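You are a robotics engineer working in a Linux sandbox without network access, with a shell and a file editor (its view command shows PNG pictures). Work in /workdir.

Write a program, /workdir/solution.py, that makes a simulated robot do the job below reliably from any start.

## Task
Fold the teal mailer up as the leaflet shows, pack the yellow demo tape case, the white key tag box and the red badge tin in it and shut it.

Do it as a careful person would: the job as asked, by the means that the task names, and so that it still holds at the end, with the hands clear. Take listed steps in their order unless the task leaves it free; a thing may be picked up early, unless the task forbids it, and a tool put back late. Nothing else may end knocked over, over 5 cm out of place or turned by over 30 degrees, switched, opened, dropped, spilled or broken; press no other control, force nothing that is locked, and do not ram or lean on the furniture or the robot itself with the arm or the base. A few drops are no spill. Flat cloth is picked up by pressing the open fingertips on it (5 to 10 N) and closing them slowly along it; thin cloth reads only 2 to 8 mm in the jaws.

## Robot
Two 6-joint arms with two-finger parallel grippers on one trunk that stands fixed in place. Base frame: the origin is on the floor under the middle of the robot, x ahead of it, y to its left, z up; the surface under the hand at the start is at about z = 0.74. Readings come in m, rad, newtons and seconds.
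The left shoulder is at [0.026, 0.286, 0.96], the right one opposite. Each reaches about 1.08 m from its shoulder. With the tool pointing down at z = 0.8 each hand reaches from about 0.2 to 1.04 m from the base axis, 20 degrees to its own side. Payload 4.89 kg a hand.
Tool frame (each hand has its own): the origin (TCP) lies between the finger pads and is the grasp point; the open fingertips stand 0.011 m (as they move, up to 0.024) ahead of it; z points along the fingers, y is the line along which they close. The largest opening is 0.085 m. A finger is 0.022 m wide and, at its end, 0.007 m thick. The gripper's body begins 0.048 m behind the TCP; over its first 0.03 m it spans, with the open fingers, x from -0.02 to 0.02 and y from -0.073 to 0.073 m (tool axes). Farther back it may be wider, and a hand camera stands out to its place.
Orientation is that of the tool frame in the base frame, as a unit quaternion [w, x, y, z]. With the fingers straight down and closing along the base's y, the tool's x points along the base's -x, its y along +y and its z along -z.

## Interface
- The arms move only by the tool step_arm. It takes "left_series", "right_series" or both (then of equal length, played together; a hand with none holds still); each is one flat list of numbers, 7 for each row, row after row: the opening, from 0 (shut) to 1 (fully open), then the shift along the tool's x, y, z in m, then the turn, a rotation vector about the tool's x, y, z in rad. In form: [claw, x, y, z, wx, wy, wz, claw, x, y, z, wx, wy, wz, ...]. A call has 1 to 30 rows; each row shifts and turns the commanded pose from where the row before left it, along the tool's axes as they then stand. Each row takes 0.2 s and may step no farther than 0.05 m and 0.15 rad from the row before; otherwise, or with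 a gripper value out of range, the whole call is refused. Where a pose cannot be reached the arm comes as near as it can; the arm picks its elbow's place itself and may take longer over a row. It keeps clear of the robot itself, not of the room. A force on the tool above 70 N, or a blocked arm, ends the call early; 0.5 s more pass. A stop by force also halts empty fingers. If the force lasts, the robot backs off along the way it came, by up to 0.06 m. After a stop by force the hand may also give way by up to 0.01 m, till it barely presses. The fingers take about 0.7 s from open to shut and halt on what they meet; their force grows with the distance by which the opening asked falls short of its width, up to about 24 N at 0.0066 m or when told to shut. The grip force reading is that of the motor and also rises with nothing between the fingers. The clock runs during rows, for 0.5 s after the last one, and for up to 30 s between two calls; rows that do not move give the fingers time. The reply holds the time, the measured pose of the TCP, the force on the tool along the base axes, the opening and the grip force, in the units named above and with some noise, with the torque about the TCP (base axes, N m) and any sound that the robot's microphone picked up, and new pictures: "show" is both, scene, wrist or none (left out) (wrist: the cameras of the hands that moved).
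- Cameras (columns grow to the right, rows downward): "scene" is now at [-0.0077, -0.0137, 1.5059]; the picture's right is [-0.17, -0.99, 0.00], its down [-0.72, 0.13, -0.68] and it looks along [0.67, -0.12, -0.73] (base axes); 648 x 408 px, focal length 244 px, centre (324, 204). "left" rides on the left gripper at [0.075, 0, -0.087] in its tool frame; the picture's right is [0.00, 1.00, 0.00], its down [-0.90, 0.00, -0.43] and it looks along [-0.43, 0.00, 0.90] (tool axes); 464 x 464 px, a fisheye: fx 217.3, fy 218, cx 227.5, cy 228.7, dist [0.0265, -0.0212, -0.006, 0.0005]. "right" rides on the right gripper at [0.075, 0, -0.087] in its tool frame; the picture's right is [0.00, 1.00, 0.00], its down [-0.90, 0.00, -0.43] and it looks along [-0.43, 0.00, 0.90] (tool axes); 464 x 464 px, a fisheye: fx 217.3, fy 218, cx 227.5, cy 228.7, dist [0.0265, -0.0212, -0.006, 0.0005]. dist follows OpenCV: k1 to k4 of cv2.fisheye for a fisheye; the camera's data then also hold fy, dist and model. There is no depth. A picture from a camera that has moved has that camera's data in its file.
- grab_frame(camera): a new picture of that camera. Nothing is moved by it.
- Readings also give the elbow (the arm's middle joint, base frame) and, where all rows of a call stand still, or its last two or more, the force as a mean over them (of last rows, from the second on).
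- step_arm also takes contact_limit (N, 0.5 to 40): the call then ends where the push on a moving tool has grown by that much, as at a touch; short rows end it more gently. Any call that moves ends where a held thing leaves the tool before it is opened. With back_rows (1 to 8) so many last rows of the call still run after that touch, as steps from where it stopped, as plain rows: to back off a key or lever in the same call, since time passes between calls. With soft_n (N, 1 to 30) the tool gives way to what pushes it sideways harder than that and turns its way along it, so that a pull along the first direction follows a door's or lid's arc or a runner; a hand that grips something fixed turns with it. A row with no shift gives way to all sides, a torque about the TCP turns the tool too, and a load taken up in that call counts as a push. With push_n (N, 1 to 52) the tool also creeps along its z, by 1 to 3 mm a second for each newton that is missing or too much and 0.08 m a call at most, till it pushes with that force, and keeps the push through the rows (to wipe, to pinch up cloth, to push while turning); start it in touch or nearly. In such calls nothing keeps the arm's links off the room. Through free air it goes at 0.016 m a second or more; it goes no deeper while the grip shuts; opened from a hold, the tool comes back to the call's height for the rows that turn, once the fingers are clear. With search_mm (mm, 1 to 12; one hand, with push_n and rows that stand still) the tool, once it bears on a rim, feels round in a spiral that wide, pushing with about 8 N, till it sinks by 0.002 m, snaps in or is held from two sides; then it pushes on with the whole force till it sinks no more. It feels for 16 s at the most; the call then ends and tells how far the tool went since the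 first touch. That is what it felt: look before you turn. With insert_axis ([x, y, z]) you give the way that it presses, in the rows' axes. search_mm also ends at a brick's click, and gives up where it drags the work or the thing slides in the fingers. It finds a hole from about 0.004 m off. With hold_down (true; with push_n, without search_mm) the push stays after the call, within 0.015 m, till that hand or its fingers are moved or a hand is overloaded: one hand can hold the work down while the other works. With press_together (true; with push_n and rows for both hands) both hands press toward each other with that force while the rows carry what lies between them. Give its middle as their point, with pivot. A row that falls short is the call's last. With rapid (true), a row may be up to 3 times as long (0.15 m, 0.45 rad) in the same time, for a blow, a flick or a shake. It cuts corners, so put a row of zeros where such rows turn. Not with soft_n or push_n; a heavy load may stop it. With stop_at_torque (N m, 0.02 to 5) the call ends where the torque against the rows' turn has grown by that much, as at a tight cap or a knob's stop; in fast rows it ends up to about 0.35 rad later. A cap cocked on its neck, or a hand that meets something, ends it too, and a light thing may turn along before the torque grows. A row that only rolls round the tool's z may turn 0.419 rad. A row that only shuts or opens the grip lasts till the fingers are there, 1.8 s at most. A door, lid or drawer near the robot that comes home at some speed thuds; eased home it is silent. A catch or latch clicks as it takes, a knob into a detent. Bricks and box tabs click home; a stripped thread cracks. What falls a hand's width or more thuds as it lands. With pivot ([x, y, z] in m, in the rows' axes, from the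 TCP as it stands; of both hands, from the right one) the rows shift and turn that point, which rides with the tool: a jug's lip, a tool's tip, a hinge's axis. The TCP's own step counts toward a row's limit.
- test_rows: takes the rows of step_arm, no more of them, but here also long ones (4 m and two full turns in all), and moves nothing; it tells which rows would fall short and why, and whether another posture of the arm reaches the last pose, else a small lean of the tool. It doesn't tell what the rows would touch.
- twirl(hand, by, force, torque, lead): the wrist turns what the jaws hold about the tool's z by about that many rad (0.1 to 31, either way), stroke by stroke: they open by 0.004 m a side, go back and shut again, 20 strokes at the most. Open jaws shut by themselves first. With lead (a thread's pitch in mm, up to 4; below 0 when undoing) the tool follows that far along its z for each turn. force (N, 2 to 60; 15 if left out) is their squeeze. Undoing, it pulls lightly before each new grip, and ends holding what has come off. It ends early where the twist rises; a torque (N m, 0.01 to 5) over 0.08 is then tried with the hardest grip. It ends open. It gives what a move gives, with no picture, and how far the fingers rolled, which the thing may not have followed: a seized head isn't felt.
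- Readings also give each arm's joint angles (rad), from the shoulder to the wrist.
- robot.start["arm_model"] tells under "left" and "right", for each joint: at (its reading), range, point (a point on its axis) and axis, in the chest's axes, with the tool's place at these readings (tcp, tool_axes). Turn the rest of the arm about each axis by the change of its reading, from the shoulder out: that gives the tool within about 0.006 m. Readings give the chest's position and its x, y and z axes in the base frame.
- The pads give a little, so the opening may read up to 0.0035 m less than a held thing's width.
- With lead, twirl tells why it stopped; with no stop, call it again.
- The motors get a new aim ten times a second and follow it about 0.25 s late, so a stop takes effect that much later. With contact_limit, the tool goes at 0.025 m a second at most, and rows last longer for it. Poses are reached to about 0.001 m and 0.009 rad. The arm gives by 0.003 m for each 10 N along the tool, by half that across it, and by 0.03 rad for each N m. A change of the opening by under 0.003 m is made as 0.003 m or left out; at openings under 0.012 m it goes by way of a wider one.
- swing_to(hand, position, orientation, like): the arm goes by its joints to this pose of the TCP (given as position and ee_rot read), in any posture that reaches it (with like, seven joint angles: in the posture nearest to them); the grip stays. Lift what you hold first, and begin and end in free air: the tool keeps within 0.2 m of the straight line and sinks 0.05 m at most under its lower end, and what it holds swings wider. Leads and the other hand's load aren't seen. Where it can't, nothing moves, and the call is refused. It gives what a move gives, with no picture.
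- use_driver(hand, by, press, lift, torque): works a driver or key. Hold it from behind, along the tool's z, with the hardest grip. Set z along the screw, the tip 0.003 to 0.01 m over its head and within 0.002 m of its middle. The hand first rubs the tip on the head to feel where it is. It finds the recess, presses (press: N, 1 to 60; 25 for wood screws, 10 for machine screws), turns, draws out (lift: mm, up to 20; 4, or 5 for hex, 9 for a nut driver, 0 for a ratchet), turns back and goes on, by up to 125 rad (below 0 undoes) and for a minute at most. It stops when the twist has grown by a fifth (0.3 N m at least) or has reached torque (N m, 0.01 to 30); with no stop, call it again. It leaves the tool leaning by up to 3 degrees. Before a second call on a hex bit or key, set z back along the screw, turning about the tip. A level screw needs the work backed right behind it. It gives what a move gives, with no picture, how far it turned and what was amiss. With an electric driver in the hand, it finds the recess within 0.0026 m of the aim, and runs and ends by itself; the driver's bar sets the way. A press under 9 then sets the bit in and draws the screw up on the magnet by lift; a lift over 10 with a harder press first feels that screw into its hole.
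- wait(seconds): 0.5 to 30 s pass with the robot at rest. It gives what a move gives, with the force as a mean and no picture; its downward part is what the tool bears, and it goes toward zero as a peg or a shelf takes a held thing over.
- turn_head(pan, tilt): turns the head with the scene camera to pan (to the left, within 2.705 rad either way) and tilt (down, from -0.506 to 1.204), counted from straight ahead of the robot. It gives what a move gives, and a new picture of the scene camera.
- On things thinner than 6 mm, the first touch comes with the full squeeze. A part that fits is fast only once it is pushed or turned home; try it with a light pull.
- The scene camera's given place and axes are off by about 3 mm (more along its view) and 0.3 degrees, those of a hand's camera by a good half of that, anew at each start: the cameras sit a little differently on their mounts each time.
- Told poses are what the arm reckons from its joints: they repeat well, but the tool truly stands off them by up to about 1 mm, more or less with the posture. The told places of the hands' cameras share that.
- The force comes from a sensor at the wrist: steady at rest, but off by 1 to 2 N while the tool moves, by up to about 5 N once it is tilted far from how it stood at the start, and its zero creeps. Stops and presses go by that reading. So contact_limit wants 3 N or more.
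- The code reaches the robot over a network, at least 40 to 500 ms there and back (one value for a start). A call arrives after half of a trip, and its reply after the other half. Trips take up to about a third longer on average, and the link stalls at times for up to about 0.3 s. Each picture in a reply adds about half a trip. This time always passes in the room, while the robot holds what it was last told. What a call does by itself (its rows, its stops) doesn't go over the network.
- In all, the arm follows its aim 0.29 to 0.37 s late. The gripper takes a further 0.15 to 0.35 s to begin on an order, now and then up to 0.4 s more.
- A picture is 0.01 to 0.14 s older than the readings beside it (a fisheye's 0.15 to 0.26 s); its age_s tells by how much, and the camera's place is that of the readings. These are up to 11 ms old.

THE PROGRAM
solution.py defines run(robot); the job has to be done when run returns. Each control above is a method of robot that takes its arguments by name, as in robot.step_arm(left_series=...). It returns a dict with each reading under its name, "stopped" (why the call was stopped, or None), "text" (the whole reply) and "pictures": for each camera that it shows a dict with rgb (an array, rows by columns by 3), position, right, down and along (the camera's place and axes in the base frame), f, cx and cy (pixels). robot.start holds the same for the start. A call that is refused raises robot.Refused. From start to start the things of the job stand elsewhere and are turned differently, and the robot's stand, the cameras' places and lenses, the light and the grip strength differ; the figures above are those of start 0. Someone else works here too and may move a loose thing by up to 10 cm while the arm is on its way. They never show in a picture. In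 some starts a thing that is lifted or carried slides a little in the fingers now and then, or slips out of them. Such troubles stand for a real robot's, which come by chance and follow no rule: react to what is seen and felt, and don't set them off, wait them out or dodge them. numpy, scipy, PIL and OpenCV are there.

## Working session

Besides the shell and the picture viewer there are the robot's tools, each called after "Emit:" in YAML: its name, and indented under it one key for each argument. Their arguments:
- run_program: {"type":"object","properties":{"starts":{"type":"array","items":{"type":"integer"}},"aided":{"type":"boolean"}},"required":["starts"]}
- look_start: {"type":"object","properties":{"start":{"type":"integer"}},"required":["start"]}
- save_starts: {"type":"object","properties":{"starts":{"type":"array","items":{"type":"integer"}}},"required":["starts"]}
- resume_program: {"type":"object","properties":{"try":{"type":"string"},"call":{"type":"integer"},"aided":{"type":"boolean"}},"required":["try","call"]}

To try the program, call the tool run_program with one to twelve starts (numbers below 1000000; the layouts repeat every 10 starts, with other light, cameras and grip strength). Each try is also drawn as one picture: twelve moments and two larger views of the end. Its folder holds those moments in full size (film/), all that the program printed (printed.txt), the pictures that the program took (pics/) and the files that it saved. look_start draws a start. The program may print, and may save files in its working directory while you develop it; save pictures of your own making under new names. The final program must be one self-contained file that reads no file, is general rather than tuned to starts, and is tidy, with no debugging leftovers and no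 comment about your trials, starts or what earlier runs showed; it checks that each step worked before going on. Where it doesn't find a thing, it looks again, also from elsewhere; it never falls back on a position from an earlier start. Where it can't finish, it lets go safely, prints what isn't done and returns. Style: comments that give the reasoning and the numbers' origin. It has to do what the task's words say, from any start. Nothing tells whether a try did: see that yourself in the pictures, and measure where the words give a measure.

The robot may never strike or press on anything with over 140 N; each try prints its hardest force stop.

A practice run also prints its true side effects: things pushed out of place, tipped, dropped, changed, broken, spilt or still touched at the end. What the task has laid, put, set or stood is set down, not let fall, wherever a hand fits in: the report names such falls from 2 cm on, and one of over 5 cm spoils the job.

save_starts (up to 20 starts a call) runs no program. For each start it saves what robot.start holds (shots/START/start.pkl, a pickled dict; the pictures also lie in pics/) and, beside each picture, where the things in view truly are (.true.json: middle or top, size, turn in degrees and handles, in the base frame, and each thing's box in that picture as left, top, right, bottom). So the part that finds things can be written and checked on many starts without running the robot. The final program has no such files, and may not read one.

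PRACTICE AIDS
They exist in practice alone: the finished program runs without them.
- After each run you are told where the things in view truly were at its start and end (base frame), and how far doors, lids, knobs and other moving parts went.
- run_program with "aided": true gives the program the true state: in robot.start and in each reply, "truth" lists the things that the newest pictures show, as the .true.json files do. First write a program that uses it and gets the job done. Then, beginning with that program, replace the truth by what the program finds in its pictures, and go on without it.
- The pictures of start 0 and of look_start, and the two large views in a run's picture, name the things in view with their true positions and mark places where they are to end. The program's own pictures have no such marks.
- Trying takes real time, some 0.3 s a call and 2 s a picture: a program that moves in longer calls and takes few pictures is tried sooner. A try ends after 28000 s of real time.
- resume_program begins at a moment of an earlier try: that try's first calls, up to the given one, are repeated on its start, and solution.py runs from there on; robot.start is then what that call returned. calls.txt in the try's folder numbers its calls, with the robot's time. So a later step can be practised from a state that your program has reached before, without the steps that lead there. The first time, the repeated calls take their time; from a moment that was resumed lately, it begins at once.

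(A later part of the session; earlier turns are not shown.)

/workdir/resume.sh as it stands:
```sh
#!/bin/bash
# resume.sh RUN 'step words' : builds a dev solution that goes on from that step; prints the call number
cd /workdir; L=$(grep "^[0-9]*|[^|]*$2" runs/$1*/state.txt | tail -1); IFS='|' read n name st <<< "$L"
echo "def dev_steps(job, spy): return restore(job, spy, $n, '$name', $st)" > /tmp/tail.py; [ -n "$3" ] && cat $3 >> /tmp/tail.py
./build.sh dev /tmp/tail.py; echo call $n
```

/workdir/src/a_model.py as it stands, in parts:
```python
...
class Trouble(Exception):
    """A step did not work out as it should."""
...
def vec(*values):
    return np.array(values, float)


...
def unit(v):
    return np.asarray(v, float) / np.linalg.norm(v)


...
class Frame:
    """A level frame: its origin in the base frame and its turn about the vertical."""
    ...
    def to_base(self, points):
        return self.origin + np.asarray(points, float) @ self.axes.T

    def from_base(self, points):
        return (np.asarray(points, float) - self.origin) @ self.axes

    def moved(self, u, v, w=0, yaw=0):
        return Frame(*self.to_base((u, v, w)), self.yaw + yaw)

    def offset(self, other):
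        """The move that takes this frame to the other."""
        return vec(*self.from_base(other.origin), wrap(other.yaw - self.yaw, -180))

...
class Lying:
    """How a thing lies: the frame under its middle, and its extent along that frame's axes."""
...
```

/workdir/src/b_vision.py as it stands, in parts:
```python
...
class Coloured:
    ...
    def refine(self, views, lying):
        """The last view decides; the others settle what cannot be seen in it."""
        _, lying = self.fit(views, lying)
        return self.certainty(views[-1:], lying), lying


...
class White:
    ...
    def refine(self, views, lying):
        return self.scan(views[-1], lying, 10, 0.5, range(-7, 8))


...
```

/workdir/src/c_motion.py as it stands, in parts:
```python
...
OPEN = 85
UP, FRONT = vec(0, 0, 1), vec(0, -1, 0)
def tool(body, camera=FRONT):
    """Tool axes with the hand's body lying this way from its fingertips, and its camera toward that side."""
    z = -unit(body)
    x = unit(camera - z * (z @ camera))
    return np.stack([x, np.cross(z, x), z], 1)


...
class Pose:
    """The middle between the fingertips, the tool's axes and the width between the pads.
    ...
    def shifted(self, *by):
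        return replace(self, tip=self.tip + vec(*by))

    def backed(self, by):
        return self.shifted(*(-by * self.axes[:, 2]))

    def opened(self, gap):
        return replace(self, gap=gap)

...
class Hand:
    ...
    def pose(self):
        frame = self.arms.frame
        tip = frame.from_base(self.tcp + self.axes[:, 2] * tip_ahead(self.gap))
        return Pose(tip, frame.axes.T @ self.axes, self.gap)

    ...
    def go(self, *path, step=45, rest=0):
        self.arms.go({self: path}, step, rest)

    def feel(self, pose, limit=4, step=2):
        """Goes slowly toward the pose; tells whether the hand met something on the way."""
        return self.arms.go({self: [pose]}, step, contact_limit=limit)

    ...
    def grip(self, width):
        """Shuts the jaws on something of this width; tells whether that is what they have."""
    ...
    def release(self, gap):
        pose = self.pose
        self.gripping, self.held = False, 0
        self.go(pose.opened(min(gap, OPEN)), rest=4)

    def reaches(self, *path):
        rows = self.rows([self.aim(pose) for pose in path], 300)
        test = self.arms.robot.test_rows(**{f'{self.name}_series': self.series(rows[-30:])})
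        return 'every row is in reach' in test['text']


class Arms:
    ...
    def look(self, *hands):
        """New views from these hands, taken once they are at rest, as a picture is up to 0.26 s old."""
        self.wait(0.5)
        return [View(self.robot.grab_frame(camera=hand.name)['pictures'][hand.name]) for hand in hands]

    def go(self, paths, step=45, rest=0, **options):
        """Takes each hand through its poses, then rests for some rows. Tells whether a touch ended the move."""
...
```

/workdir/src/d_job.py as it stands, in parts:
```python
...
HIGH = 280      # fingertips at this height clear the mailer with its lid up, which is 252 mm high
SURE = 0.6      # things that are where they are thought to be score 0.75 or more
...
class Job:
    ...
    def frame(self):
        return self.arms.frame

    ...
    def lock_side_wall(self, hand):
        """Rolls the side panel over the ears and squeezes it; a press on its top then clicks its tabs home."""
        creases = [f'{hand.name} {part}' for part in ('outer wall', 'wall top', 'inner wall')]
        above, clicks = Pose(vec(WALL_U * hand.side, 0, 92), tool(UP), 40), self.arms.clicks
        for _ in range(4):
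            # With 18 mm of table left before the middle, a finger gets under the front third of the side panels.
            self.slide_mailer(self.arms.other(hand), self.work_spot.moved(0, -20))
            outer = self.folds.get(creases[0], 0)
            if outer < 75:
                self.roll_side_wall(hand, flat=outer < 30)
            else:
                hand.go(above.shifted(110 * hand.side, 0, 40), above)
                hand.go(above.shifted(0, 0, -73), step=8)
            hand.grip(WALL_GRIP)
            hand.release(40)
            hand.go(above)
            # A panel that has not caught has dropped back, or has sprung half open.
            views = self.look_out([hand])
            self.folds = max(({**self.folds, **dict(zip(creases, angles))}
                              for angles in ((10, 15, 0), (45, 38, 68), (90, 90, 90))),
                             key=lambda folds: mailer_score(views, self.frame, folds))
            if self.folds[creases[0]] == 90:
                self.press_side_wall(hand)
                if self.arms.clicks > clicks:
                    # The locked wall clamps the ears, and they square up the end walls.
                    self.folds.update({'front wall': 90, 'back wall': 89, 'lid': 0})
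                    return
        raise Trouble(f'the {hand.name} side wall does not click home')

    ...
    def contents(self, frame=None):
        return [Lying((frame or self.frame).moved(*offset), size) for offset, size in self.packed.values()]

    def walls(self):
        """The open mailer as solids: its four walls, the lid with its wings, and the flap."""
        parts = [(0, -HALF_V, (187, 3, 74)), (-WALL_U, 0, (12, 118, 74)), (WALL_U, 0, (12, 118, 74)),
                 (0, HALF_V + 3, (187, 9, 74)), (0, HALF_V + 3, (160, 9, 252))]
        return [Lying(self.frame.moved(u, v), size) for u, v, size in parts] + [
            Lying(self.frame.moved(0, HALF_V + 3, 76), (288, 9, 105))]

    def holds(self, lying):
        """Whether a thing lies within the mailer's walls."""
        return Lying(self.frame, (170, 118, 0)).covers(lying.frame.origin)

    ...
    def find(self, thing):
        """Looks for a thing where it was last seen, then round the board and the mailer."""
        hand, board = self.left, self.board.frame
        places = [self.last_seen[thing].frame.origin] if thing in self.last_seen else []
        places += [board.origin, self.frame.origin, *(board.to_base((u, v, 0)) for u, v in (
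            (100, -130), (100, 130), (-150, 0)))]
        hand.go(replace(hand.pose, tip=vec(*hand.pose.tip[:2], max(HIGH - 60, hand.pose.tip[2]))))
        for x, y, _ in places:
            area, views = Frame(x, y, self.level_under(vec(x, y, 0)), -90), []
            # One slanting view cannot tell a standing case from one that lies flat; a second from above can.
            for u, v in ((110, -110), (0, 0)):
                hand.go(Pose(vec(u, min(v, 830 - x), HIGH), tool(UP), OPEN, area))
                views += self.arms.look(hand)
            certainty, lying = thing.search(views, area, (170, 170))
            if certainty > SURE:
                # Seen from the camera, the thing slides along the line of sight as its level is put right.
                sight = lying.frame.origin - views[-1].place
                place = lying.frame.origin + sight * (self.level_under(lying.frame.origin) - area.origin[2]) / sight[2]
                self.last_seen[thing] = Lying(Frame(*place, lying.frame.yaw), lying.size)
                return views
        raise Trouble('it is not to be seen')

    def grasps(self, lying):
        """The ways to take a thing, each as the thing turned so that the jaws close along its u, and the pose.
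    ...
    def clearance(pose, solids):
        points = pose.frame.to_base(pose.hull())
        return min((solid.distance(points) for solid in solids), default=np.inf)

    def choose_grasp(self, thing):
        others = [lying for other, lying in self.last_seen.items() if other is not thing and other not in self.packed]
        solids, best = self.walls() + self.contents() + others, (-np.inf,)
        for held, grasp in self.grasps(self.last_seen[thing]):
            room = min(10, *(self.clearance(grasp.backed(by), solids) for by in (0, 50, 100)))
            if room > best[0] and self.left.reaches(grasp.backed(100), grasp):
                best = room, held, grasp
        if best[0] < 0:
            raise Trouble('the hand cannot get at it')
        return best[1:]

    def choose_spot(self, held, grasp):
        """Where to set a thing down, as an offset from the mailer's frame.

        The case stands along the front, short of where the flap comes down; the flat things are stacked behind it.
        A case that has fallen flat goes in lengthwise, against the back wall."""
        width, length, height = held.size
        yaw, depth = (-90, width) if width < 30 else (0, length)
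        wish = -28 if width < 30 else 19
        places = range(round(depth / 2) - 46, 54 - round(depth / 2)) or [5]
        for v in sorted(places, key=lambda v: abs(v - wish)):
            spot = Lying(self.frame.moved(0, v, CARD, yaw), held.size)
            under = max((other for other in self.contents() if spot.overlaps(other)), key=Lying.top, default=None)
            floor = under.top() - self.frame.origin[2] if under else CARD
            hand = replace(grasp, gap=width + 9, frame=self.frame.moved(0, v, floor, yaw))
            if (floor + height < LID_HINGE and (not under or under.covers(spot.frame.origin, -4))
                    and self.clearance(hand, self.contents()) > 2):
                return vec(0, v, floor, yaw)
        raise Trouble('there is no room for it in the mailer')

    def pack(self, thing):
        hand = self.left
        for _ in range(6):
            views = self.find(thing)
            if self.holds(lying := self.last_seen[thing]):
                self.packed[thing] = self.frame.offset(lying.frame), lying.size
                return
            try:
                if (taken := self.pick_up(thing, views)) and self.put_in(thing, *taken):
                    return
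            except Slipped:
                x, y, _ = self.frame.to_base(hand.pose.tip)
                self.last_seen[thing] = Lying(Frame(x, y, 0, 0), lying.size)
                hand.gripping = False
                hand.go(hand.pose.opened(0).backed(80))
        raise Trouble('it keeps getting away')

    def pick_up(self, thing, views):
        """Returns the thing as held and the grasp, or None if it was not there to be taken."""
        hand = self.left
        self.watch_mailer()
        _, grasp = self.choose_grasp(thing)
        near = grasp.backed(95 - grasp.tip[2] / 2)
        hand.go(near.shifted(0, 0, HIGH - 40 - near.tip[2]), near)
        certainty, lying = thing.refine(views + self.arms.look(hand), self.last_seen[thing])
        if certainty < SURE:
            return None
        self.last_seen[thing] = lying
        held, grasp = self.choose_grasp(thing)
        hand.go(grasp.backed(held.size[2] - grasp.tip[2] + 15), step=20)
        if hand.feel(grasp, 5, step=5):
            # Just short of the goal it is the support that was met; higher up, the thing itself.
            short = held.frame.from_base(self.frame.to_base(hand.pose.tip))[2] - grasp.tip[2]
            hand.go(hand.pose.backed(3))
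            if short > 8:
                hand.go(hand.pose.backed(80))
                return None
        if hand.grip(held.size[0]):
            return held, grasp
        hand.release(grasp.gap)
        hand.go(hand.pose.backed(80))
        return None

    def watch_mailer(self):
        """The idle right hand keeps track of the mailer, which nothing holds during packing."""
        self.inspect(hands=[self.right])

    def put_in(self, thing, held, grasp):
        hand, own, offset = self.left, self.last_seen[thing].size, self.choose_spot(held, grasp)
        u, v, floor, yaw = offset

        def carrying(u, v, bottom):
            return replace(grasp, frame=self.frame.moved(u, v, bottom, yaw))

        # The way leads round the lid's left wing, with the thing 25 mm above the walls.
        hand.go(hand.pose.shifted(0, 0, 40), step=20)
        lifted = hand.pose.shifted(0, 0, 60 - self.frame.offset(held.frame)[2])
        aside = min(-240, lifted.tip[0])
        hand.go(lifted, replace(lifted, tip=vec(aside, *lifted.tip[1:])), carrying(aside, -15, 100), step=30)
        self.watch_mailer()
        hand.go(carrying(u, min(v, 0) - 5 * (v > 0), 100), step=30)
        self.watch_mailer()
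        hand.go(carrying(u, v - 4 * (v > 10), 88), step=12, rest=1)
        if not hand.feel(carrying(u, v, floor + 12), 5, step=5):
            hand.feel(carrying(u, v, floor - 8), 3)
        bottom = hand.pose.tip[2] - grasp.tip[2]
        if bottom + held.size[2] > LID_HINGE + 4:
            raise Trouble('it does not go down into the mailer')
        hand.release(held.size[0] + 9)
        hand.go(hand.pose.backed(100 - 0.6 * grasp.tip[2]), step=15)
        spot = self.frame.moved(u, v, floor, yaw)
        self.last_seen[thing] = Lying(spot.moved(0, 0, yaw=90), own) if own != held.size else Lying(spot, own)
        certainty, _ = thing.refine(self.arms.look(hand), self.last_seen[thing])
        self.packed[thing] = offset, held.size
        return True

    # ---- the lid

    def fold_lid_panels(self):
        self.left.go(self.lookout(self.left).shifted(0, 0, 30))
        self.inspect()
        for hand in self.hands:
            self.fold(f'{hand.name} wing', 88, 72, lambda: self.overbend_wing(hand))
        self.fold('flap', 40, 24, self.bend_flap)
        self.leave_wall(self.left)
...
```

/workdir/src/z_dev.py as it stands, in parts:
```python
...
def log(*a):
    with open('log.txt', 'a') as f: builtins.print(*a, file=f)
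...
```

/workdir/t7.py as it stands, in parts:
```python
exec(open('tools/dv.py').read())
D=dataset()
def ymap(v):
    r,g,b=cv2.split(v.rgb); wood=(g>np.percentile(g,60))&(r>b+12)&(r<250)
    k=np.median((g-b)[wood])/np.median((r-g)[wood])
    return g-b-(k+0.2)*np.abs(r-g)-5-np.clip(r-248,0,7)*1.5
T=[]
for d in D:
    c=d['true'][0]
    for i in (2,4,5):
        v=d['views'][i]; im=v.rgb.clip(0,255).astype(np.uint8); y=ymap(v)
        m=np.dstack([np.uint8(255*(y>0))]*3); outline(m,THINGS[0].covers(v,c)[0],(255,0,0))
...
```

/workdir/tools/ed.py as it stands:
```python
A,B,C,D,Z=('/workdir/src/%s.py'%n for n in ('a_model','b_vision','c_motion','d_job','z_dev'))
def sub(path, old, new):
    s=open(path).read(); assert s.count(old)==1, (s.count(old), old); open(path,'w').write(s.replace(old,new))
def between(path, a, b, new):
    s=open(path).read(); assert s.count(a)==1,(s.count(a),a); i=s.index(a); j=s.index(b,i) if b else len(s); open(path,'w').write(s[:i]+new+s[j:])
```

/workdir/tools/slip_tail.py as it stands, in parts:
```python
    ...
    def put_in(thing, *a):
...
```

```bash
cd /workdir && grep -v "mailer True" runs/058*/log.txt | sed 's/  */ /g; s/Bwall.*Rtop [0-9?]*//' | cut -c1-170
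```

```text
== pack the yellow demo tape case
#232 t584 l [-214.5 56.7 220.6] F [ 1.3 -0.8 -0.8] 
#233 t586 l [-240.1 88.2 289.6] F [ 0.3 -0.4 -0.5] gap 85.1 
#236 t589 l [-351.1 140.2 292.4] F [ 0.5 -1.4 -0.3] gap 85.1 
 V #238 search yellow demo tape case 0.97 err [-0.8 0.9 0.5 0. ] (109, 17, 69) tilt 0 0.2s
#239 t592 r [214.8 59.5 159.9] F [ 0.2 -0.2 -0.8] 
#243 t599 l [-372.4 199. 129.2] F [ 0.7 -1. 0.8] gap 41.1 
 V #245 refine yellow demo tape case 0.99 err [-0. 0.6 0.5 0.4] (109, 17, 69) tilt 0 0.1s
#247 t603 l [-362.3 199.4 94.8] F [ 0.8 -1.1 0.8] gap 41.1 
#248 t605 l [-353.7 199.5 60.5] F [ 0.9 -0.7 0.2] gap 41.1 
#249 t607 l [-353.1 199.4 61.2] F [ 0.9 -1.8 0.7] gap 17.2 
 ~ truth yellow demo tape case [890. 175. 784.] -> [890. 175. 823.] -90.0 tilt 0
#250 t608 l [-353.3 199.5 100.3] F [ 1.3 -1. -0.4] gap 17.2 
 ~ truth yellow demo tape case [890. 175. 823.] -> [894. 186. 757.] -100.0 tilt 90
#251 t611 l [-353. 146. 154.5] F [ 1.3 -0.5 1.1] gap 47.3 
#253 t614 l [-352.4 146. 152. ] F [ 1.3 -0.6 1. ] 
== SLIP yellow demo tape case 1 0.5
#255 t617 l [-374.3 146.1 228.7] F [ 0.5 -0.6 0.4] 
#256 t618 l [-374.1 145.9 228.7] F [ 0.4 -0.8 0.5] 
#257 t622 l [-242.1 35.9 288.8] F [ 0. -0.9 -0.4] gap 85.1 
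#260 t626 l [-352.3 139.9 289. ] F [ 0.3 -0.4 -1. ] gap 85.1 
 V #262 search yellow demo tape case 0.97 err [-0.7 0.1 0.5 -0.5] (109, 69, 17) tilt 90 0.2s
#263 t629 r [215. 59.6 159.9] F [-0.2 0.2 -0.7] 
#268 t636 l [-375.6 205.4 106. ] F [ 0.3 -1. 0.7] gap 85.1 
 V #270 refine yellow demo tape case 1.00 err [-0.8 -0.2 0.5 -0.5] (109, 69, 17) tilt 90 0.1s
#273 t641 l [-366.4 203.4 41.2] F [ 0.8 -0.3 0.3] gap 85.1 
#274 t643 l [-362.8 203.4 13. ] F [ 0.1 -0.5 0.6] gap 85.1 
#275 t645 l [-362.2 203.1 13.5] F [ 0.4 -0.8 -0.1] gap 69.3 
 ~ truth yellow demo tape case [894. 185. 757.] -> [894. 185. 797.] -100.0 tilt 90
#276 t647 l [-362.1 203.2 52.5] F [ 0.9 -0.6 -0.9] gap 69.3 
 ~ truth yellow demo tape case [894. 185. 797.] -> [676. 187. 847.] -1.0 tilt 90
#277 t651 l [-363.6 -14.3 102.9] F [ 0.3 -1.2 -0.1] gap 69.3 
#278 t652 r [214.9 59.6 159.9] F [ 0.2 0.4 -0.8] 
 ~ truth yellow demo tape case [676. 187. 847.] -> [ 682. -176. 848.] -1.0 tilt 90
#281 t658 l [ -0.5 -7.2 104.3] F [ 0.4 -0.8 -0.1] gap 68.9 
#282 t659 r [215. 59.6 160. ] F [-0.3 0.3 -0.6] 
 ~ truth yellow demo tape case [ 682. -176. 848.] -> [ 693. -175. 836.] -1.0 tilt 90
#285 t662 l [-1.5 4.1 91.7] F [ 1. -1.3 -0.1] gap 68.9 
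 ~ truth yellow demo tape case [ 693. -175. 836.] -> [ 692. -175. 763.] -1.0 tilt 90
#286 t666 l [-1.6 3. 19.5] F [ 0.9 -1.2 -0.1] gap 68.9 
#287 t669 l [-0.6 3.5 7.7] F [ 0.5 -1.6 0.9] gap 68.9 stopped in row 8 (left hand): TOUCH
#288 t671 l [-0.7 3.3 7.5] F [ 0.5 -1.2 1. ] gap 78.1 
#289 t673 l [ -1. -10.3 103.9] F [ 1. -0.2 -0.3] gap 78.1 
 V #291 refine yellow demo tape case 0.96 err [10.8 -0.3 0. 0.1] (109, 69, 17) tilt 90 0.0s
 S  [('case', [-0.0, 3.0, 11.0], 90, 90), ('box', [-342.0, -16.0, 17.0], 192, 0), ('tin', [-353.0, 114.0, 18.0], 1, 0)]
== pack the white key tag box
#292 t677 l [ -1.7 -9.9 220.1] F [ 0.9 -0.9 -0.5] gap 78.1 
#293 t679 l [-231. -121.7 288.9] F [ 0.4 -0.4 0. ] gap 85.1 
#296 t683 l [-342.2 -12.1 288. ] F [ 0.4 -1.2 0.4] gap 85.1 
 V #298 search white key tag box 1.10 err [ 0.6 -2.2 0.5 4. ] (74, 40, 17) tilt 0 1.9s
#299 t688 r [214.8 59.7 160. ] F [-0.1 -0.1 -0.5] 
#303 t693 l [-337. -23.9 104.5] F [ 0.5 -0.8 0.4] gap 85.1 
 V #305 refine white key tag box 1.11 err [ 1.6 -2.1 0.5 -3. ] (74, 40, 17) tilt 0 0.2s
#307 t697 l [-340.4 -14.4 40.9] F [ 0.6 -1.3 0.2] gap 85.1 
#308 t699 l [-340.8 -10.1 12.1] F [ 0.5 -0.6 0.7] gap 85.1 
#309 t702 l [-341. -10.8 12.4] F [ 0. -0.9 0.4] gap 73.7 
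 ~ truth white key tag box [680. 164. 758.] -> [680. 164. 797.] 101.0 tilt 0
#310 t703 l [-341.1 -10.5 52.3] F [ 0.9 -0.7 -0.5] gap 73.7 
 ~ truth white key tag box [680. 164. 797.] -> [679. 164. 757.] 92.0 tilt 0
#311 t705 l [-340.9 -14. 107.1] F [ 0.3 -1. 0.6] gap 85.1 heard: thud
#313 t709 l [-341.1 -12.2 94.2] F [ 0.3 -1.1 0.7] 
== SLIP white key tag box 1 0.9
#315 t712 l [-340.2 -24.8 182.3] F [ 0.4 -0.1 -0.1] 
#316 t713 l [-340.4 -24.4 219.5] F [ 0.2 -0.9 -0.4] 
#317 t715 l [-230.4 -122.9 289.7] F [ 0.8 -1.1 0.5] gap 85.1 
#320 t719 l [-341. -13.3 289.2] F [ 0.4 -0.7 -0.1] gap 85.1 
 V #322 search white key tag box 1.08 err [ 0.4 -1.2 0.5 3. ] (74, 40, 17) tilt 0 2.0s
#323 t724 r [214.9 59.6 160. ] F [-0.1 0.4 -0.7] 
#327 t728 l [-338.1 -24.1 105.4] F [ 0.3 -1.2 0.7] gap 85.1 
 V #329 refine white key tag box 1.10 err [ 0.4 -1.7 0.5 2. ] (74, 40, 17) tilt 0 0.2s
#331 t733 l [-338.6 -15.3 40.8] F [ 0.6 -1. 0.4] gap 85.1 
#332 t735 l [-338.2 -10.8 13.1] F [ 0.7 -1.2 0.9] gap 85.1 
#333 t737 l [-338.2 -11.3 13.4] F [ 0.6 -1.6 2.9] gap 73.3 
 ~ truth white key tag box [679. 162. 758.] -> [679. 162. 797.] 93.0 tilt 2
#334 t739 l [-338.6 -11.1 53.1] F [ 0.7 -1.2 -0.1] gap 73.3 
 ~ truth white key tag box [679. 162. 797.] -> [675. 162. 848.] 89.0 tilt 2
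#335 t740 l [-338.6 -15.4 103.3] F [ 0.7 -0.9 0.3] gap 73.3 
#336 t742 r [215. 59.6 160. ] F [-0.1 -0. -1.1] 
 ~ truth white key tag box [675. 162. 847.] -> [ 684. -177. 848.] 89.0 tilt 2
#339 t747 l [ -0.1 -5.2 104.1] F [ 0.1 -1.5 0.3] gap 73.3 
#340 t748 r [215. 59.6 160.1] F [-0.1 -0.2 -0.9] 
 ~ truth white key tag box [ 684. -176. 848.] -> [ 705. -176. 836.] 89.0 tilt 2
#343 t752 l [-0.5 15.7 91.7] F [ 0.1 -1.4 0.4] gap 73.3 
 ~ truth white key tag box [ 705. -176. 836.] -> [ 709. -177. 779.] 89.0 tilt 2
#344 t755 l [-0.1 20.1 35.2] F [ 0.6 -0.8 0.3] gap 73.3 
#345 t757 l [-0.2 20. 25. ] F [ 0.4 -0.5 1.2] gap 73.3 stopped in row 7 (left hand): TOUCH
#346 t759 l [-0.2 19.4 25.6] F [ 0.3 -1.1 0.5] gap 83.2 
#347 t762 l [ -0.5 5.9 121.6] F [ 0.9 -0.5 0.6] gap 83.2 
 V #349 refine white key tag box 0.97 err [-1. 1.3 0. -2.2] (74, 40, 17) tilt 0 0.2s
 S  [('case', [-0.0, 3.0, 11.0], 90, 90), ('box', [1.0, 19.0, 28.0], 180, 0), ('tin', [-353.0, 114.0, 18.0], 1, 0)]
== pack the red badge tin
#350 t765 l [ -0.4 6.3 220. ] F [ 1.3 -0.7 0.1] gap 83.2 
#351 t768 l [-243.2 8.1 287.8] F [ 0.8 -1. 0.5] gap 83.2 
#354 t771 l [-352.1 118.7 287. ] F [ 1.7 -0.6 0. ] gap 83.2 
 V #356 search red badge tin 0.98 err [-1.2 -0.2 0. -0. ] (54, 54, 18) tilt 0 0.1s
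#357 t774 r [215. 59.5 160.2] F [-0.6 0.1 -0.2] 
#361 t779 l [-351.7 105.6 104. ] F [ 0.6 -1.4 0.5] gap 78.1 
 V #363 refine red badge tin 0.99 err [-0.4 0.6 0. -0. ] (54, 54, 18) tilt 0 0.1s
#365 t783 l [-352.2 115.2 40.5] F [ 0. -1.2 0.5] gap 78.1 
#366 t785 l [-351.8 119.3 11.9] F [ 0.4 -0.4 1. ] gap 78.1 
#367 t787 l [-352. 119.2 11.5] F [ 0. -0.9 -0.7] gap 53.9 
 ~ truth red badge tin [810. 175. 759.] -> [809. 175. 799.] -90.0 tilt 0
#368 t788 l [-352.2 119.1 51.4] F [ 0.1 -0.8 -0.4] gap 53.9 
 ~ truth red badge tin [809. 175. 799.] -> [676. 177. 849.] -90.0 tilt 0
#369 t791 l [-353.6 -14.4 102.1] F [ 0.4 -0.8 0.1] gap 53.9 
#370 t792 r [214.9 59.6 160.2] F [-0.4 0.1 -0.6] 
 ~ truth red badge tin [676. 176. 850.] -> [675. 74. 749.] -90.0 tilt 0
#373 t797 l [-235.3 -13.1 111.8] F [ 0.1 -0.8 0.4] gap 83.6 heard: thud
#375 t801 l [-235.4 -11.4 99.5] F [-0.1 -0.8 0.7] 
== SLIP red badge tin 2 0.4
#377 t804 l [-236.2 -22.1 182.9] F [ 0.2 -1.1 0.1] 
#378 t805 l [-236.4 -22.7 219.4] F [ 0.7 -0.6 -0.3] 
#379 t806 l [-125.7 -121.2 280.4] F [ 0.2 -0.3 -0.6] gap 85.1 
#382 t810 l [-236.6 -11. 279.7] F [ 0.6 -1.5 -0.3] gap 85.1 
 V #384 search red badge tin 0.99 err [-0.1 -0.2 -0.3 0. ] (54, 54, 18) tilt 0 0.1s
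#385 t813 r [214.8 59.6 160.3] F [-0.5 0.2 -0.3] 
#389 t818 l [-250.7 -28.5 95.5] F [ 1.2 -0.9 0.8] gap 78.1 
 V #391 refine red badge tin 0.99 err [-0.1 -0.2 -0.3 0. ] (54, 54, 18) tilt 0 0.1s
#393 t822 l [-250. -19.3 32.1] F [ 0.2 -0.9 0.6] gap 78.1 
#394 t824 l [-249.5 -15.4 9. ] F [ 0.7 -1.2 1.2] gap 78.1 stopped in row 6 (left hand): TOUCH
#395 t825 l [-250.2 -16.6 12.4] F [-0.1 -0.9 -0.4] gap 78.1 
#396 t828 l [-250. -16.1 12. ] F [ 0.7 -1.2 0. ] gap 54.3 
 ~ truth red badge tin [675. 73. 749.] -> [676. 73. 789.] -90.0 tilt 0
#397 t829 l [-250.2 -15.7 51.5] F [ 0.3 -1.3 -0.4] gap 54.3 
 ~ truth red badge tin [676. 73. 789.] -> [676. 73. 841.] -90.0 tilt 1
#398 t831 l [-250.1 -15. 103.8] F [ 0.3 -1.2 -0.5] gap 54.3 
#399 t832 r [214.9 59.6 160. ] F [-0.2 -0.1 -0.5] 
 ~ truth red badge tin [676. 74. 841.] -> [ 684. -175. 843.] -90.0 tilt 1
#402 t837 l [ -1.4 -6.3 105.8] F [-0.2 -0.7 -0.2] gap 54.3 
#403 t838 r [214.7 59.8 160. ] F [ 0.1 0.1 -0.6] 
 ~ truth red badge tin [ 684. -175. 842.] -> [ 704. -176. 830.] -90.0 tilt 1
#406 t842 l [-0.9 13.3 93. ] F [ 0.5 -0.4 0.1] gap 54.3 
 ~ truth red badge tin [ 704. -176. 830.] -> [ 708. -176. 791.] -90.0 tilt 1
#407 t844 l [-0.7 18.1 54.5] F [ 0.2 -1.3 -0.3] gap 54.3 
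#408 t846 l [-0.8 18. 49.3] F [ 0.7 -1. 0.7] gap 54.3 stopped in row 4 (left hand): TOUCH
#409 t848 l [-1. 17.9 49.1] F [ 0.5 -1.2 0.4] gap 62.7 
#410 t850 l [ -1.4 4.4 145.8] F [ 0.4 -0.8 -0.5] gap 62.7 
 V #412 refine red badge tin 0.98 err [ 1.5 -0.7 -0.5 0. ] (54, 54, 18) tilt 0 0.0s
 S  [('case', [-0.0, 3.0, 11.0], 90, 90), ('box', [1.0, 19.0, 28.0], 180, 0), ('tin', [-0.0, 18.0, 46.0], 1, 0)]
== fold the wings and the flap of the lid
#413 t854 l [-214.4 59.4 189.9] F [ 1.7 -0.8 -0.1] 
#414 t856 l [-214.7 59.4 160.4] F [ 1. -0.9 0.9] | r [214.9 59.7 160.2] F [ 0.3 -0.1 -0.8] 
#418 t861 r [ 89.6 -39.8 83.3] F [-1. -0.7 0.4] gap 27.9 
#419 t863 r [ 90.3 -30.9 49.9] F [-0.6 -0.5 0.5] gap 27.9 
#420 t866 r [ 90.3 -30.9 49.5] F [-1. -0.7 0.7] gap 9.7 
#421 t867 l [-214.8 58.9 160.1] F [ 0.9 -1.3 1.2] 
#424 t872 l [-125.2 83.5 118.8] F [ 2.6 -0.3 -0.2] 
#425 t874 l [-125.3 48.4 111.2] F [1.7 2.3 1.5] 
#426 t879 l [-43.8 28.9 112.7] F [ 1.5 -1.9 -0.4] 
#428 t891 l [-149.4 9.1 129.8] F [ 3.5 -0.6 0. ] 
#429 t893 l [-262.6 58.7 281. ] F [ 1.3 -0.4 0.5] 
#432 t897 r [ 90. -30.8 50.2] F [-0.6 -0.7 -0.2] gap 29.7 
#433 t898 r [ 90.1 -47.8 112.5] F [-0.5 -0.3 -0.8] gap 29.7 
#434 t900 r [220.4 -35.4 145.5] F [-0.9 -0.6 -0.5] gap 29.7 
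#435 t902 l [-214.5 59.2 160. ] F [ 1.5 -0.9 0.5] | r [215.2 59.6 160.2] F [-0.1 -0.4 -0.8] 
#439 t907 l [-89.3 -39.8 83.6] F [ 0.2 -0.7 0.7] gap 27.9 
#440 t910 l [-89.4 -30.8 49.9] F [ 0.5 -0.9 1.3] gap 27.9 
#441 t912 l [-89.7 -30.6 49.5] F [ 0.4 -0.7 1.2] gap 9.7 
#442 t913 r [214.7 59.6 160.3] F [-0.3 0.4 -0.6] 
#445 t918 r [125.3 83.4 119.5] F [ 1.8 1.9 -0.7] 
#446 t921 r [125.8 48.7 112.2] F [ 2.7 3.3 -0.3] 
#447 t926 r [ 44.6 28.7 113.4] F [ 1.5 0.4 -1. ] 
#449 t937 r [150.6 9.4 129.9] F [ 0.8 1.9 -0.8] 
#450 t939 r [263.1 59.6 281.2] F [-0.4 0.4 -1.3] 
#453 t946 r [ 40.4 57.8 292. ] F [-0.4 -0.3 -0.1] gap 38.1 
#454 t949 r [ 40. 57.8 229.6] F [-0.3 -0.5 -0.3] gap 38.1 
#455 t951 r [ 40. 58. 229.3] F [-0.4 -0.5 -0.3] gap 3.3 
#456 t955 r [ 40. 14.9 194.9] F [ 0.3 -0.4 3.4] gap 2.9 
#458 t964 r [ 40.1 31.1 219.8] F [-1.6 -0.6 4.3] gap 3.3 
#459 t966 r [ 40.1 31.5 218.8] F [-0.7 -0.6 -0.3] gap 29.9 
#460 t968 r [ 39.6 -5.5 262.6] F [-1. -0.4 -0.5] gap 29.9 
#461 t970 r [199.8 -30.7 269.9] F [-1.1 -0. 0.1] gap 29.9 
#462 t974 r [263.4 59.8 280.1] F [-0.3 -0.3 -1. ] 
#465 t978 l [-89.4 -31. 50. ] F [ 0.3 -1. 1.3] gap 29.7 
#466 t980 l [-89.5 -47. 112.8] F [ 0.6 -0.8 -0.2] gap 29.7 
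#467 t982 l [-219.9 -35.9 146.1] F [ 0.8 -1. 0.1] gap 29.7 
#468 t983 l [-213.9 58.7 160.2] F [ 1.7 -0.6 0.1] | r [214.9 59.6 159.7] F [-0.1 -0. -0.6] 
 S , flap 42? [('case', [-0.0, 2.0, 11.0], 90, 90), ('box', [0.0, 19.0, 28.0], 180, 0), ('tin', [0.0, 18.0, 46.0], 1, 0)]
== shut the lid
#472 t989 l [-68.6 -85.6 17.1] F [ 1.8 -1.2 1. ] | r [ 69.9 -85.4 16.8] F [-0.1 -0.1 -0.7] 
#473 t992 l [-68.5 -65.8 17.8] F [ 1.6 -1. 0.6] | r [ 70.2 -65.1 16.8] F [-0.3 -0.1 -0.4] 
#474 t994 l [-188. -85.9 148.1] F [ 1.6 -0.6 0. ] | r [189.4 -85.8 147.1] F [-0.4 0.3 -0.8] 
#475 t998 r [ -1. 34.5 300.5] F [-0.3 -0.9 -0.4] gap 38.7 
#476 t1000 l [-214.9 59.5 160.8] F [ 1.7 -1.3 0.6] 
#479 t1004 r [ 0.2 55. 250.7] F [-0.8 -0.6 0. ] gap 38.7 
#480 t1010 r [ -0.1 21.3 161.7] F [-0.3 -0.1 2. ] gap 44.0 
#481 t1018 r [ 0.3 -22.7 103. ] F [-0.7 0.5 2.3] gap 53.7 
#482 t1020 r [ 0.5 -29.4 87.3] F [-2. 1. 3.1] gap 50.8 
#483 t1023 r [ 1.2 -43.4 83.4] F [-0.9 -0. -0.2] gap 78.3 
#484 t1025 r [ 1.2 -44.1 69.6] F [-0.4 -1.7 2.4] gap 78.8 
#485 t1027 r [ 0.3 -43.1 198. ] F [-0.9 -0.6 -0.6] gap 78.3 
#486 t1031 r [ 0.6 -41.1 190.5] F [-0.6 -0.3 -0.3] 
#487 t1036 r [ 0.6 -40.9 90.9] F [-0.7 -0.8 0.1] 
#488 t1039 r [ 0.7 -41.2 69.9] F [-0.2 -2.5 7.2] 
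#490 t1048 r [ 0.7 -41.1 82.8] F [-1. -0.6 -0.8] 
#491 t1049 r [ 0.9 -40.8 190.5] F [-0.4 -0.3 -1.1] 
#492 t1052 l [-214.9 59.2 160.1] F [ 1.4 -1.1 0.5] | r [214.7 59. 160.5] F [-0.3 -0.2 -0.6] 
 S , flap 88? [('case', [-0.0, 3.0, 11.0], 91, 90), ('box', [0.0, 19.0, 28.0], 180, 0), ('tin', [-1.0, 18.0, 46.0], 1, 0)]
```

```bash
cd /workdir && cat > /tmp/e5.py <<'EOF'
exec(open('tools/ed.py').read())
between(D, "        spot = self.frame.moved(u, v, floor, yaw)\n", "    # ---- the lid", '''        self.last_seen[thing] = Lying(self.frame.moved(u, v, floor, yaw + 90 * (own != held.size)), own)
        return thing.refine(self.arms.look(hand), self.last_seen[thing])[0] > SURE

''')
between(D, "    def pack(self, thing):", "    def pick_up", '''    def pack(self, thing):
        hand = self.left
        for _ in range(6):
            views = self.find(thing)
            try:
                if self.holds(self.last_seen[thing]) or ((taken := self.pick_up(thing, views))
                                                         and self.put_in(thing, *taken)):
                    self.packed[thing] = self.frame.offset(self.last_seen[thing].frame), self.last_seen[thing].size
                    return
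            except Slipped:
                self.last_seen[thing] = replace(self.last_seen[thing], frame=self.frame.moved(*hand.pose.tip[:2]))
                hand.gripping = False
                hand.go(hand.pose.opened(0).backed(80))
        raise Trouble('it keeps getting away')

''')
sub(D, "if self.arms.clicks > clicks:\n", "if self.arms.clicks >= clicks + 2:\n")
EOF
python3 /tmp/e5.py; (echo "PLAN = {0: [(3, 1.0)], 1: [(3, 1.0)], 2: [(2, 0.85)]}; STEPS = 3"; cat tools/slip_tail.py) > /tmp/t7.py; ./resume.sh 049_start37 'pack the yellow' /tmp/t7.py
```

```text
1667 solution.py
call 231
```

Emit:
resume_program:
  try: "049_start37"
  call: 231
  aided: true

```text
start 37: the program ran to its end; ended at 712 s after 86 calls; force stops 0; side effects: order tape was dropped, not set down; order tag was dropped, not set down; yellow demo tape case was let fall 8 cm into its place; white key tag box was let fall 8 cm into its place; picture: runs/059_start37/film.png
truly, at the start (base frame, m): teal mailer middle [0.726, -0.141, 0.741], turned -103.0 degrees; yellow demo tape case middle [0.89, 0.175, 0.783], turned -90.0 degrees; teal mailer inside top [0.73, -0.142, 0.743], turned -103.0 degrees; white key tag box middle [0.68, 0.166, 0.757], turned 101.0 degrees; red badge tin middle [0.81, 0.175, 0.758], turned -90.0 degrees; teal mailer right front ear middle [0.609, -0.234, 0.741], turned to -0.0 degrees (shut 90.0, open 0.0); teal mailer front wall middle [0.634, -0.12, 0.741], turned to 0.0 degrees (shut 90.0, open 0.0); teal mailer right outer wall middle [0.697, -0.267, 0.741], turned to -0.0 degrees (shut 90.0, open 0.0); teal mailer right wall top middle [0.688, -0.305, 0.741], turned to 0.0 degrees (shut 90.0, open 0.0); teal mailer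 left front ear middle [0.661, -0.007, 0.741], turned to -0.0 degrees (shut 90.0, open 0.0); teal mailer right inner wall middle [0.68, -0.342, 0.741], turned to 0.0 degrees (shut 90.0, open 0.0); order board middle [0.8, 0.175, 0.744], turned -90.0 degrees; teal mailer left outer wall middle [0.755, -0.016, 0.741], turned to -0.0 degrees (shut 90.0, open 0.0); teal mailer right back ear middle [0.791, -0.276, 0.741], turned to 0.0 degrees (shut 90.0, open 0.0); teal mailer back wall middle [0.818, -0.163, 0.741], turned to -0.0 degrees (shut 90.0, open 0.0); teal mailer left inner wall middle [0.772, 0.06, 0.741], turned to 0.0 degrees (shut 90.0, open 0.0)
truly, at the end (base frame, m): teal mailer middle [0.687, -0.176, 0.741], turned -90.0 degrees; yellow demo tape case middle [0.661, -0.178, 0.777], turned -89.0 degrees; teal mailer inside top [0.691, -0.176, 0.743], turned -90.0 degrees; white key tag box middle [0.704, -0.177, 0.751], turned 95.0 degrees; red badge tin middle [0.81, 0.175, 0.758], turned -90.0 degrees; teal mailer tuck flap middle [0.749, -0.176, 0.959], turned to 0.6 degrees (shut 90.0, open 0.0); teal mailer right lid wing middle [0.747, -0.285, 0.87], turned to 1.3 degrees (shut 90.0, open 0.0); teal mailer lid middle [0.748, -0.176, 0.87], turned to -0.7 degrees (shut 90.0, open 0.0); teal mailer right wall top middle [0.687, -0.267, 0.812], turned to 93.7 degrees (shut 90.0, open 0.0); teal mailer right outer wall middle [0.687, -0.27, 0.777], turned to 89.6 degrees (shut 90.0, open 0.0); teal mailer right inner wall middle [0.687, -0.263, 0.777], turned to 85.7 degrees (shut 90.0, open 0.0); teal mailer front wall middle [0.628, -0.177, 0.777], turned to 90.3 degrees (shut 90.0, open 0.0); teal mailer left lid wing middle [0.747, -0.068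, 0.87], turned to 0.1 degrees (shut 90.0, open 0.0); teal mailer left wall top middle [0.687, -0.086, 0.812], turned to 90.9 degrees (shut 90.0, open 0.0); teal mailer back wall middle [0.746, -0.176, 0.777], turned to 89.6 degrees (shut 90.0, open 0.0); teal mailer left front ear middle [0.655, -0.086, 0.776], turned to 89.5 degrees (shut 90.0, open 0.0)
truly, parts that move: teal mailer right front ear turns from 90 (shut) to 0 (open) degrees: -0 at the start, -0 to 89.5 on the way, 89.5 at the end; teal mailer front wall turns from 90 (shut) to 0 (open) degrees: 0 at the start, 0 to 90.3 on the way, 90.3 at the end; teal mailer right outer wall turns from 90 (shut) to 0 (open) degrees: -0 at the start, -0 to 89.6 on the way, 89.6 at the end; teal mailer right wall top turns from 90 (shut) to 0 (open) degrees: 0 at the start, 0 to 93.7 on the way, 93.7 at the end; teal mailer left front ear turns from 90 (shut) to 0 (open) degrees: -0 at the start, -0 to 89.5 on the way, 89.5 at the end; teal mailer right inner wall turns from 90 (shut) to 0 (open) degrees: 0 at the start, 0 to 85.7 on the way, 85.7 at the end; teal mailer left outer wall turns from 90 (shut) to 0 (open) degrees: -0 at the start, -0 to 89.6 on the way, 89.6 at the end; teal mailer right back ear turns from 90 (shut) to 0 (open) degrees: 0 at the start, 0 to 89.5 on the way, 89.5 at the end
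Could not pack the white key tag box: a hand cannot reach its place.
Not done: pack the white key tag box; pack the red badge tin
The left hand stays where it is: a hand cannot reach its place.
```

```bash
cd /workdir && cat > tools/pk.sh <<'EOF'
grep -v "mailer True\|^#.* gap [0-9.]* $\|^#.*\] $" runs/$1*/log.txt | sed 's/  */ /g; s/Bwall.*Rtop [0-9?]*//' | cut -c1-190
EOF
bash tools/pk.sh 059 | grep -v "~ truth"
```

```text
== pack the yellow demo tape case
 V #238 search yellow demo tape case 0.96 err [-0. 0.2 0.5 0. ] (109, 17, 69) tilt 0 0.2s
 V #245 refine yellow demo tape case 0.99 err [-0. 0.9 0.5 0. ] (109, 17, 69) tilt 0 0.1s
#259 t623 l [ -0.6 -27.8 139.9] F [ 1. -1.1 1. ] gap 47.3 heard: thud
== SLIP yellow demo tape case 3 1.0
 V #270 search yellow demo tape case 0.97 err [ 0.5 -1.3 0. -1. ] (109, 17, 69) tilt 0 0.2s
 S  [('case', [2.0, -26.0, 37.0], 1, 0), ('box', [-342.0, -7.0, 17.0], 191, 0), ('tin', [-351.0, 123.0, 18.0], 0, 0)]
== pack the white key tag box
 V #277 search white key tag box 1.10 err [ 1.1 -2.3 0.5 1. ] (74, 40, 17) tilt 0 2.0s
 V #284 refine white key tag box 1.15 err [ 1.6 -2.2 0.5 2. ] (74, 40, 17) tilt 0 0.2s
#298 t682 l [ 0.5 13.8 95.3] F [ 0.5 -1.6 0.5] gap 85.1 heard: thud
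== SLIP white key tag box 3 1.0
#304 t693 l [ 81.3 -72.5 269.8] F [ 0.9 -0.6 -0.5] gap 84.7 left hand out of reach, approached as far as the arm can: row 4 (row 4: joint 3 at its end (1 is at the shoulder); short by 0.039 
EXC Trouble('a hand cannot reach its place') [('g', 1617), ('<lambda>', 790), ('new', 1569), ('pack', 1298), ('find', 1230), ('go', 637), ('go', 734)]
#306 t696 l [ 80.3 -73.2 277.5] F [ 0.2 -1. 0.4] gap 84.7 left hand out of reach, approached as far as the arm can: row 1 (row 1: joint 3 at its end (1 is at the shoulder); short by 0.006 
#308 t698 l [ 79.3 -74.5 283.5] F [ 0.9 -1.1 -0.1] gap 84.7 left hand out of reach, approached as far as the arm can: row 1 (row 1: joint 3 at its end (1 is at the shoulder); short by 0.019 
#310 t702 l [ 79. -76. 292.4] F [-0.2 -0.9 0.1] gap 84.7 left hand out of reach, approached as far as the arm can: row 1 (row 1: joint 3 at its end (1 is at the shoulder); short by 0.02 m
#312 t704 l [ 78. -76.8 295.5] F [ 0.5 -0.9 -0.1] gap 84.7 left hand out of reach, approached as far as the arm can: row 1 (row 1: joint 3 at its end (1 is at the shoulder); short by 0.02 m
#314 t707 l [ 77.6 -77.4 299.7] F [ 0.7 -0.3 0.2] gap 84.7 left hand out of reach, approached as far as the arm can: row 1 (row 1: joint 3 at its end (1 is at the shoulder); short by 0.04 m
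```

```bash
cd /workdir && cat > /tmp/e6.py <<'EOF'
exec(open('tools/ed.py').read())
sub(D, """            for u, v in ((110, -110), (0, 0)):
                hand.go(Pose(vec(u, min(v, 830 - x), HIGH), tool(UP), OPEN, area))
""", """            for aside in ((-110, -110 if y > 50 else 110), (0, 0)):
                away = vec(x, y) + aside - hand.first_axis
                post = hand.first_axis + unit(away) * min(np.linalg.norm(away), 820)    # its reach at this height
                hand.go(Pose(HIGH * UP, tool(UP), OPEN, Frame(*post, area.origin[2], -90)))
""")
between(D, "    def choose_grasp(self, thing):", "    def choose_spot", '''    def choose_grasp(self, thing):
        """The thing as it would be held and the grasp with the most room, or None if the hand cannot get at it."""
        others = [lying for other, lying in self.last_seen.items() if other is not thing and other not in self.packed]
        solids, most, best = self.walls() + self.contents() + others, 0, None
        for held, grasp in self.grasps(self.last_seen[thing]):
            room = min(10, *(self.clearance(grasp.backed(by), solids) for by in (0, 50, 100)))
            if room > most and self.left.reaches(grasp.backed(100), grasp):
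                most, best = room, (held, grasp)
        return best

''')
between(D, "    def pack(self, thing):", "    def watch_mailer", '''    def pack(self, thing):
        """A thing that slips is found and taken again; if it fell into the mailer, only where the hand fits in."""
        hand = self.left
        for _ in range(6):
            views = self.find(thing)
            self.watch_mailer()
            if not (choice := self.choose_grasp(thing)):
                if self.holds(self.last_seen[thing]):
                    break
                raise Trouble('the hand cannot get at it')
            try:
                if (taken := self.pick_up(thing, views, choice[1])) and self.put_in(thing, *taken):
                    break
            except Slipped:
                self.last_seen[thing] = replace(self.last_seen[thing], frame=self.frame.moved(*hand.pose.tip[:2]))
                hand.gripping = False
                hand.go(hand.pose.opened(0).backed(80))
        else:
            raise Trouble('it keeps getting away')
        self.packed[thing] = self.frame.offset(self.last_seen[thing].frame), self.last_seen[thing].size

    def pick_up(self, thing, views, grasp):
        """Returns the thing as held and the grasp, or None if it was not there to be taken."""
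        hand, near = self.left, grasp.backed(95 - grasp.tip[2] / 2)
        hand.go(near.shifted(0, 0, HIGH - 40 - near.tip[2]), near)
        certainty, self.last_seen[thing] = thing.refine(views + self.arms.look(hand), self.last_seen[thing])
        if certainty < SURE or not (choice := self.choose_grasp(thing)):
            return None
        held, grasp = choice
        hand.go(grasp.backed(held.size[2] - grasp.tip[2] + 15), step=20)
        if hand.feel(grasp, 5, step=5):
            # Just short of the goal it is the support that was met; higher up, the thing itself.
            short = held.frame.from_base(self.frame.to_base(hand.pose.tip))[2] - grasp.tip[2]
            hand.go(hand.pose.backed(3))
            if short > 8:
                hand.go(hand.pose.backed(80))
                return None
        if hand.grip(held.size[0]):
            return choice
        hand.release(grasp.gap)
        hand.go(hand.pose.backed(80))
        return None

''')
between(D, "        # The way leads round the lid's left wing", "        hand.go(carrying(u, min(v, 0)", '''        # The way leads round the lid's left wing, with the thing 25 mm above the walls.
        hand.go(hand.pose.shifted(0, 0, 40), step=20)
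        way = [hand.pose.shifted(0, 0, 60 - self.frame.offset(held.frame)[2])]
        if not self.holds(held):
            aside = min(-240, way[0].tip[0])
            way += [replace(way[0], tip=vec(aside, *way[0].tip[1:])), carrying(aside, -15, 100)]
        hand.go(*way, step=30)
        self.watch_mailer()
''')
EOF
python3 /tmp/e6.py; (echo "PLAN = {0: [(3, 1.0)], 1: [(3, 1.0)], 2: [(2, 0.85)]}; STEPS = 3"; cat tools/slip_tail.py) > /tmp/t7.py; ./resume.sh 049_start37 'pack the yellow' /tmp/t7.py
```

```text
1672 solution.py
call 231
```

Emit:
resume_program:
  try: "049_start37"
  call: 231
  aided: true

```text
start 37: the program ran to its end; ended at 781 s after 129 calls; force stops 0; side effects: order tape was dropped, not set down; order tag was dropped, not set down; yellow demo tape case was let fall 8 cm into its place; white key tag box was let fall 8 cm into its place; picture: runs/060_start37/film.png
truly, at the start (base frame, m): teal mailer middle [0.726, -0.141, 0.741], turned -103.0 degrees; yellow demo tape case middle [0.89, 0.175, 0.783], turned -90.0 degrees; teal mailer inside top [0.73, -0.142, 0.743], turned -103.0 degrees; white key tag box middle [0.68, 0.166, 0.757], turned 101.0 degrees; red badge tin middle [0.81, 0.175, 0.758], turned -90.0 degrees; teal mailer right front ear middle [0.609, -0.234, 0.741], turned to -0.0 degrees (shut 90.0, open 0.0); teal mailer front wall middle [0.634, -0.12, 0.741], turned to 0.0 degrees (shut 90.0, open 0.0); teal mailer right outer wall middle [0.697, -0.267, 0.741], turned to -0.0 degrees (shut 90.0, open 0.0); teal mailer right wall top middle [0.688, -0.305, 0.741], turned to 0.0 degrees (shut 90.0, open 0.0); teal mailer left front ear middle [0.661, -0.007, 0.741], turned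 to -0.0 degrees (shut 90.0, open 0.0); teal mailer right inner wall middle [0.68, -0.342, 0.741], turned to 0.0 degrees (shut 90.0, open 0.0); order board middle [0.8, 0.175, 0.744], turned -90.0 degrees; teal mailer left outer wall middle [0.755, -0.016, 0.741], turned to -0.0 degrees (shut 90.0, open 0.0); teal mailer right back ear middle [0.791, -0.276, 0.741], turned to 0.0 degrees (shut 90.0, open 0.0); teal mailer back wall middle [0.818, -0.163, 0.741], turned to -0.0 degrees (shut 90.0, open 0.0); teal mailer left inner wall middle [0.772, 0.06, 0.741], turned to 0.0 degrees (shut 90.0, open 0.0)
truly, at the end (base frame, m): teal mailer middle [0.687, -0.176, 0.741], turned -90.0 degrees; yellow demo tape case middle [0.661, -0.179, 0.777], turned -89.0 degrees; teal mailer inside top [0.691, -0.176, 0.743], turned -90.0 degrees; white key tag box middle [0.703, -0.177, 0.751], turned 90.0 degrees; red badge tin middle [0.81, 0.175, 0.758], turned -90.0 degrees; teal mailer right lid wing middle [0.747, -0.285, 0.87], turned to 1.3 degrees (shut 90.0, open 0.0); teal mailer right wall top middle [0.687, -0.267, 0.812], turned to 93.7 degrees (shut 90.0, open 0.0); teal mailer tuck flap middle [0.749, -0.176, 0.959], turned to 0.6 degrees (shut 90.0, open 0.0); teal mailer right back ear middle [0.72, -0.267, 0.776], turned to 89.5 degrees (shut 90.0, open 0.0); teal mailer right outer wall middle [0.687, -0.27, 0.777], turned to 89.6 degrees (shut 90.0, open 0.0); teal mailer right inner wall middle [0.687, -0.263, 0.777], turned to 85.7 degrees (shut 90.0, open 0.0); teal mailer lid middle [0.748, -0.176, 0.87], turned to -0.7 degrees (shut 90.0, open 0.0); teal mailer right front ear middle [0.655, -0.267, 0.776], turned to 89.5 degrees (shut 90.0, open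 0.0); teal mailer back wall middle [0.746, -0.176, 0.777], turned to 89.6 degrees (shut 90.0, open 0.0); teal mailer front wall middle [0.628, -0.177, 0.777], turned to 90.3 degrees (shut 90.0, open 0.0); green patch plug middle [0.912, 0.318, 0.754], turned -90.0 degrees
truly, parts that move: teal mailer right front ear turns from 90 (shut) to 0 (open) degrees: -0 at the start, -0 to 89.5 on the way, 89.5 at the end; teal mailer front wall turns from 90 (shut) to 0 (open) degrees: 0 at the start, 0 to 90.3 on the way, 90.3 at the end; teal mailer right outer wall turns from 90 (shut) to 0 (open) degrees: -0 at the start, -0 to 89.6 on the way, 89.6 at the end; teal mailer right wall top turns from 90 (shut) to 0 (open) degrees: 0 at the start, 0 to 93.7 on the way, 93.7 at the end; teal mailer left front ear turns from 90 (shut) to 0 (open) degrees: -0 at the start, -0 to 89.5 on the way, 89.5 at the end; teal mailer right inner wall turns from 90 (shut) to 0 (open) degrees: 0 at the start, 0 to 85.7 on the way, 85.7 at the end; teal mailer left outer wall turns from 90 (shut) to 0 (open) degrees: -0 at the start, -0 to 89.6 on the way, 89.6 at the end; teal mailer right back ear turns from 90 (shut) to 0 (open) degrees: 0 at the start, 0 to 89.5 on the way, 89.5 at the end
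Could not pack the white key tag box: it is not to be seen.
Not done: pack the white key tag box; pack the red badge tin
```

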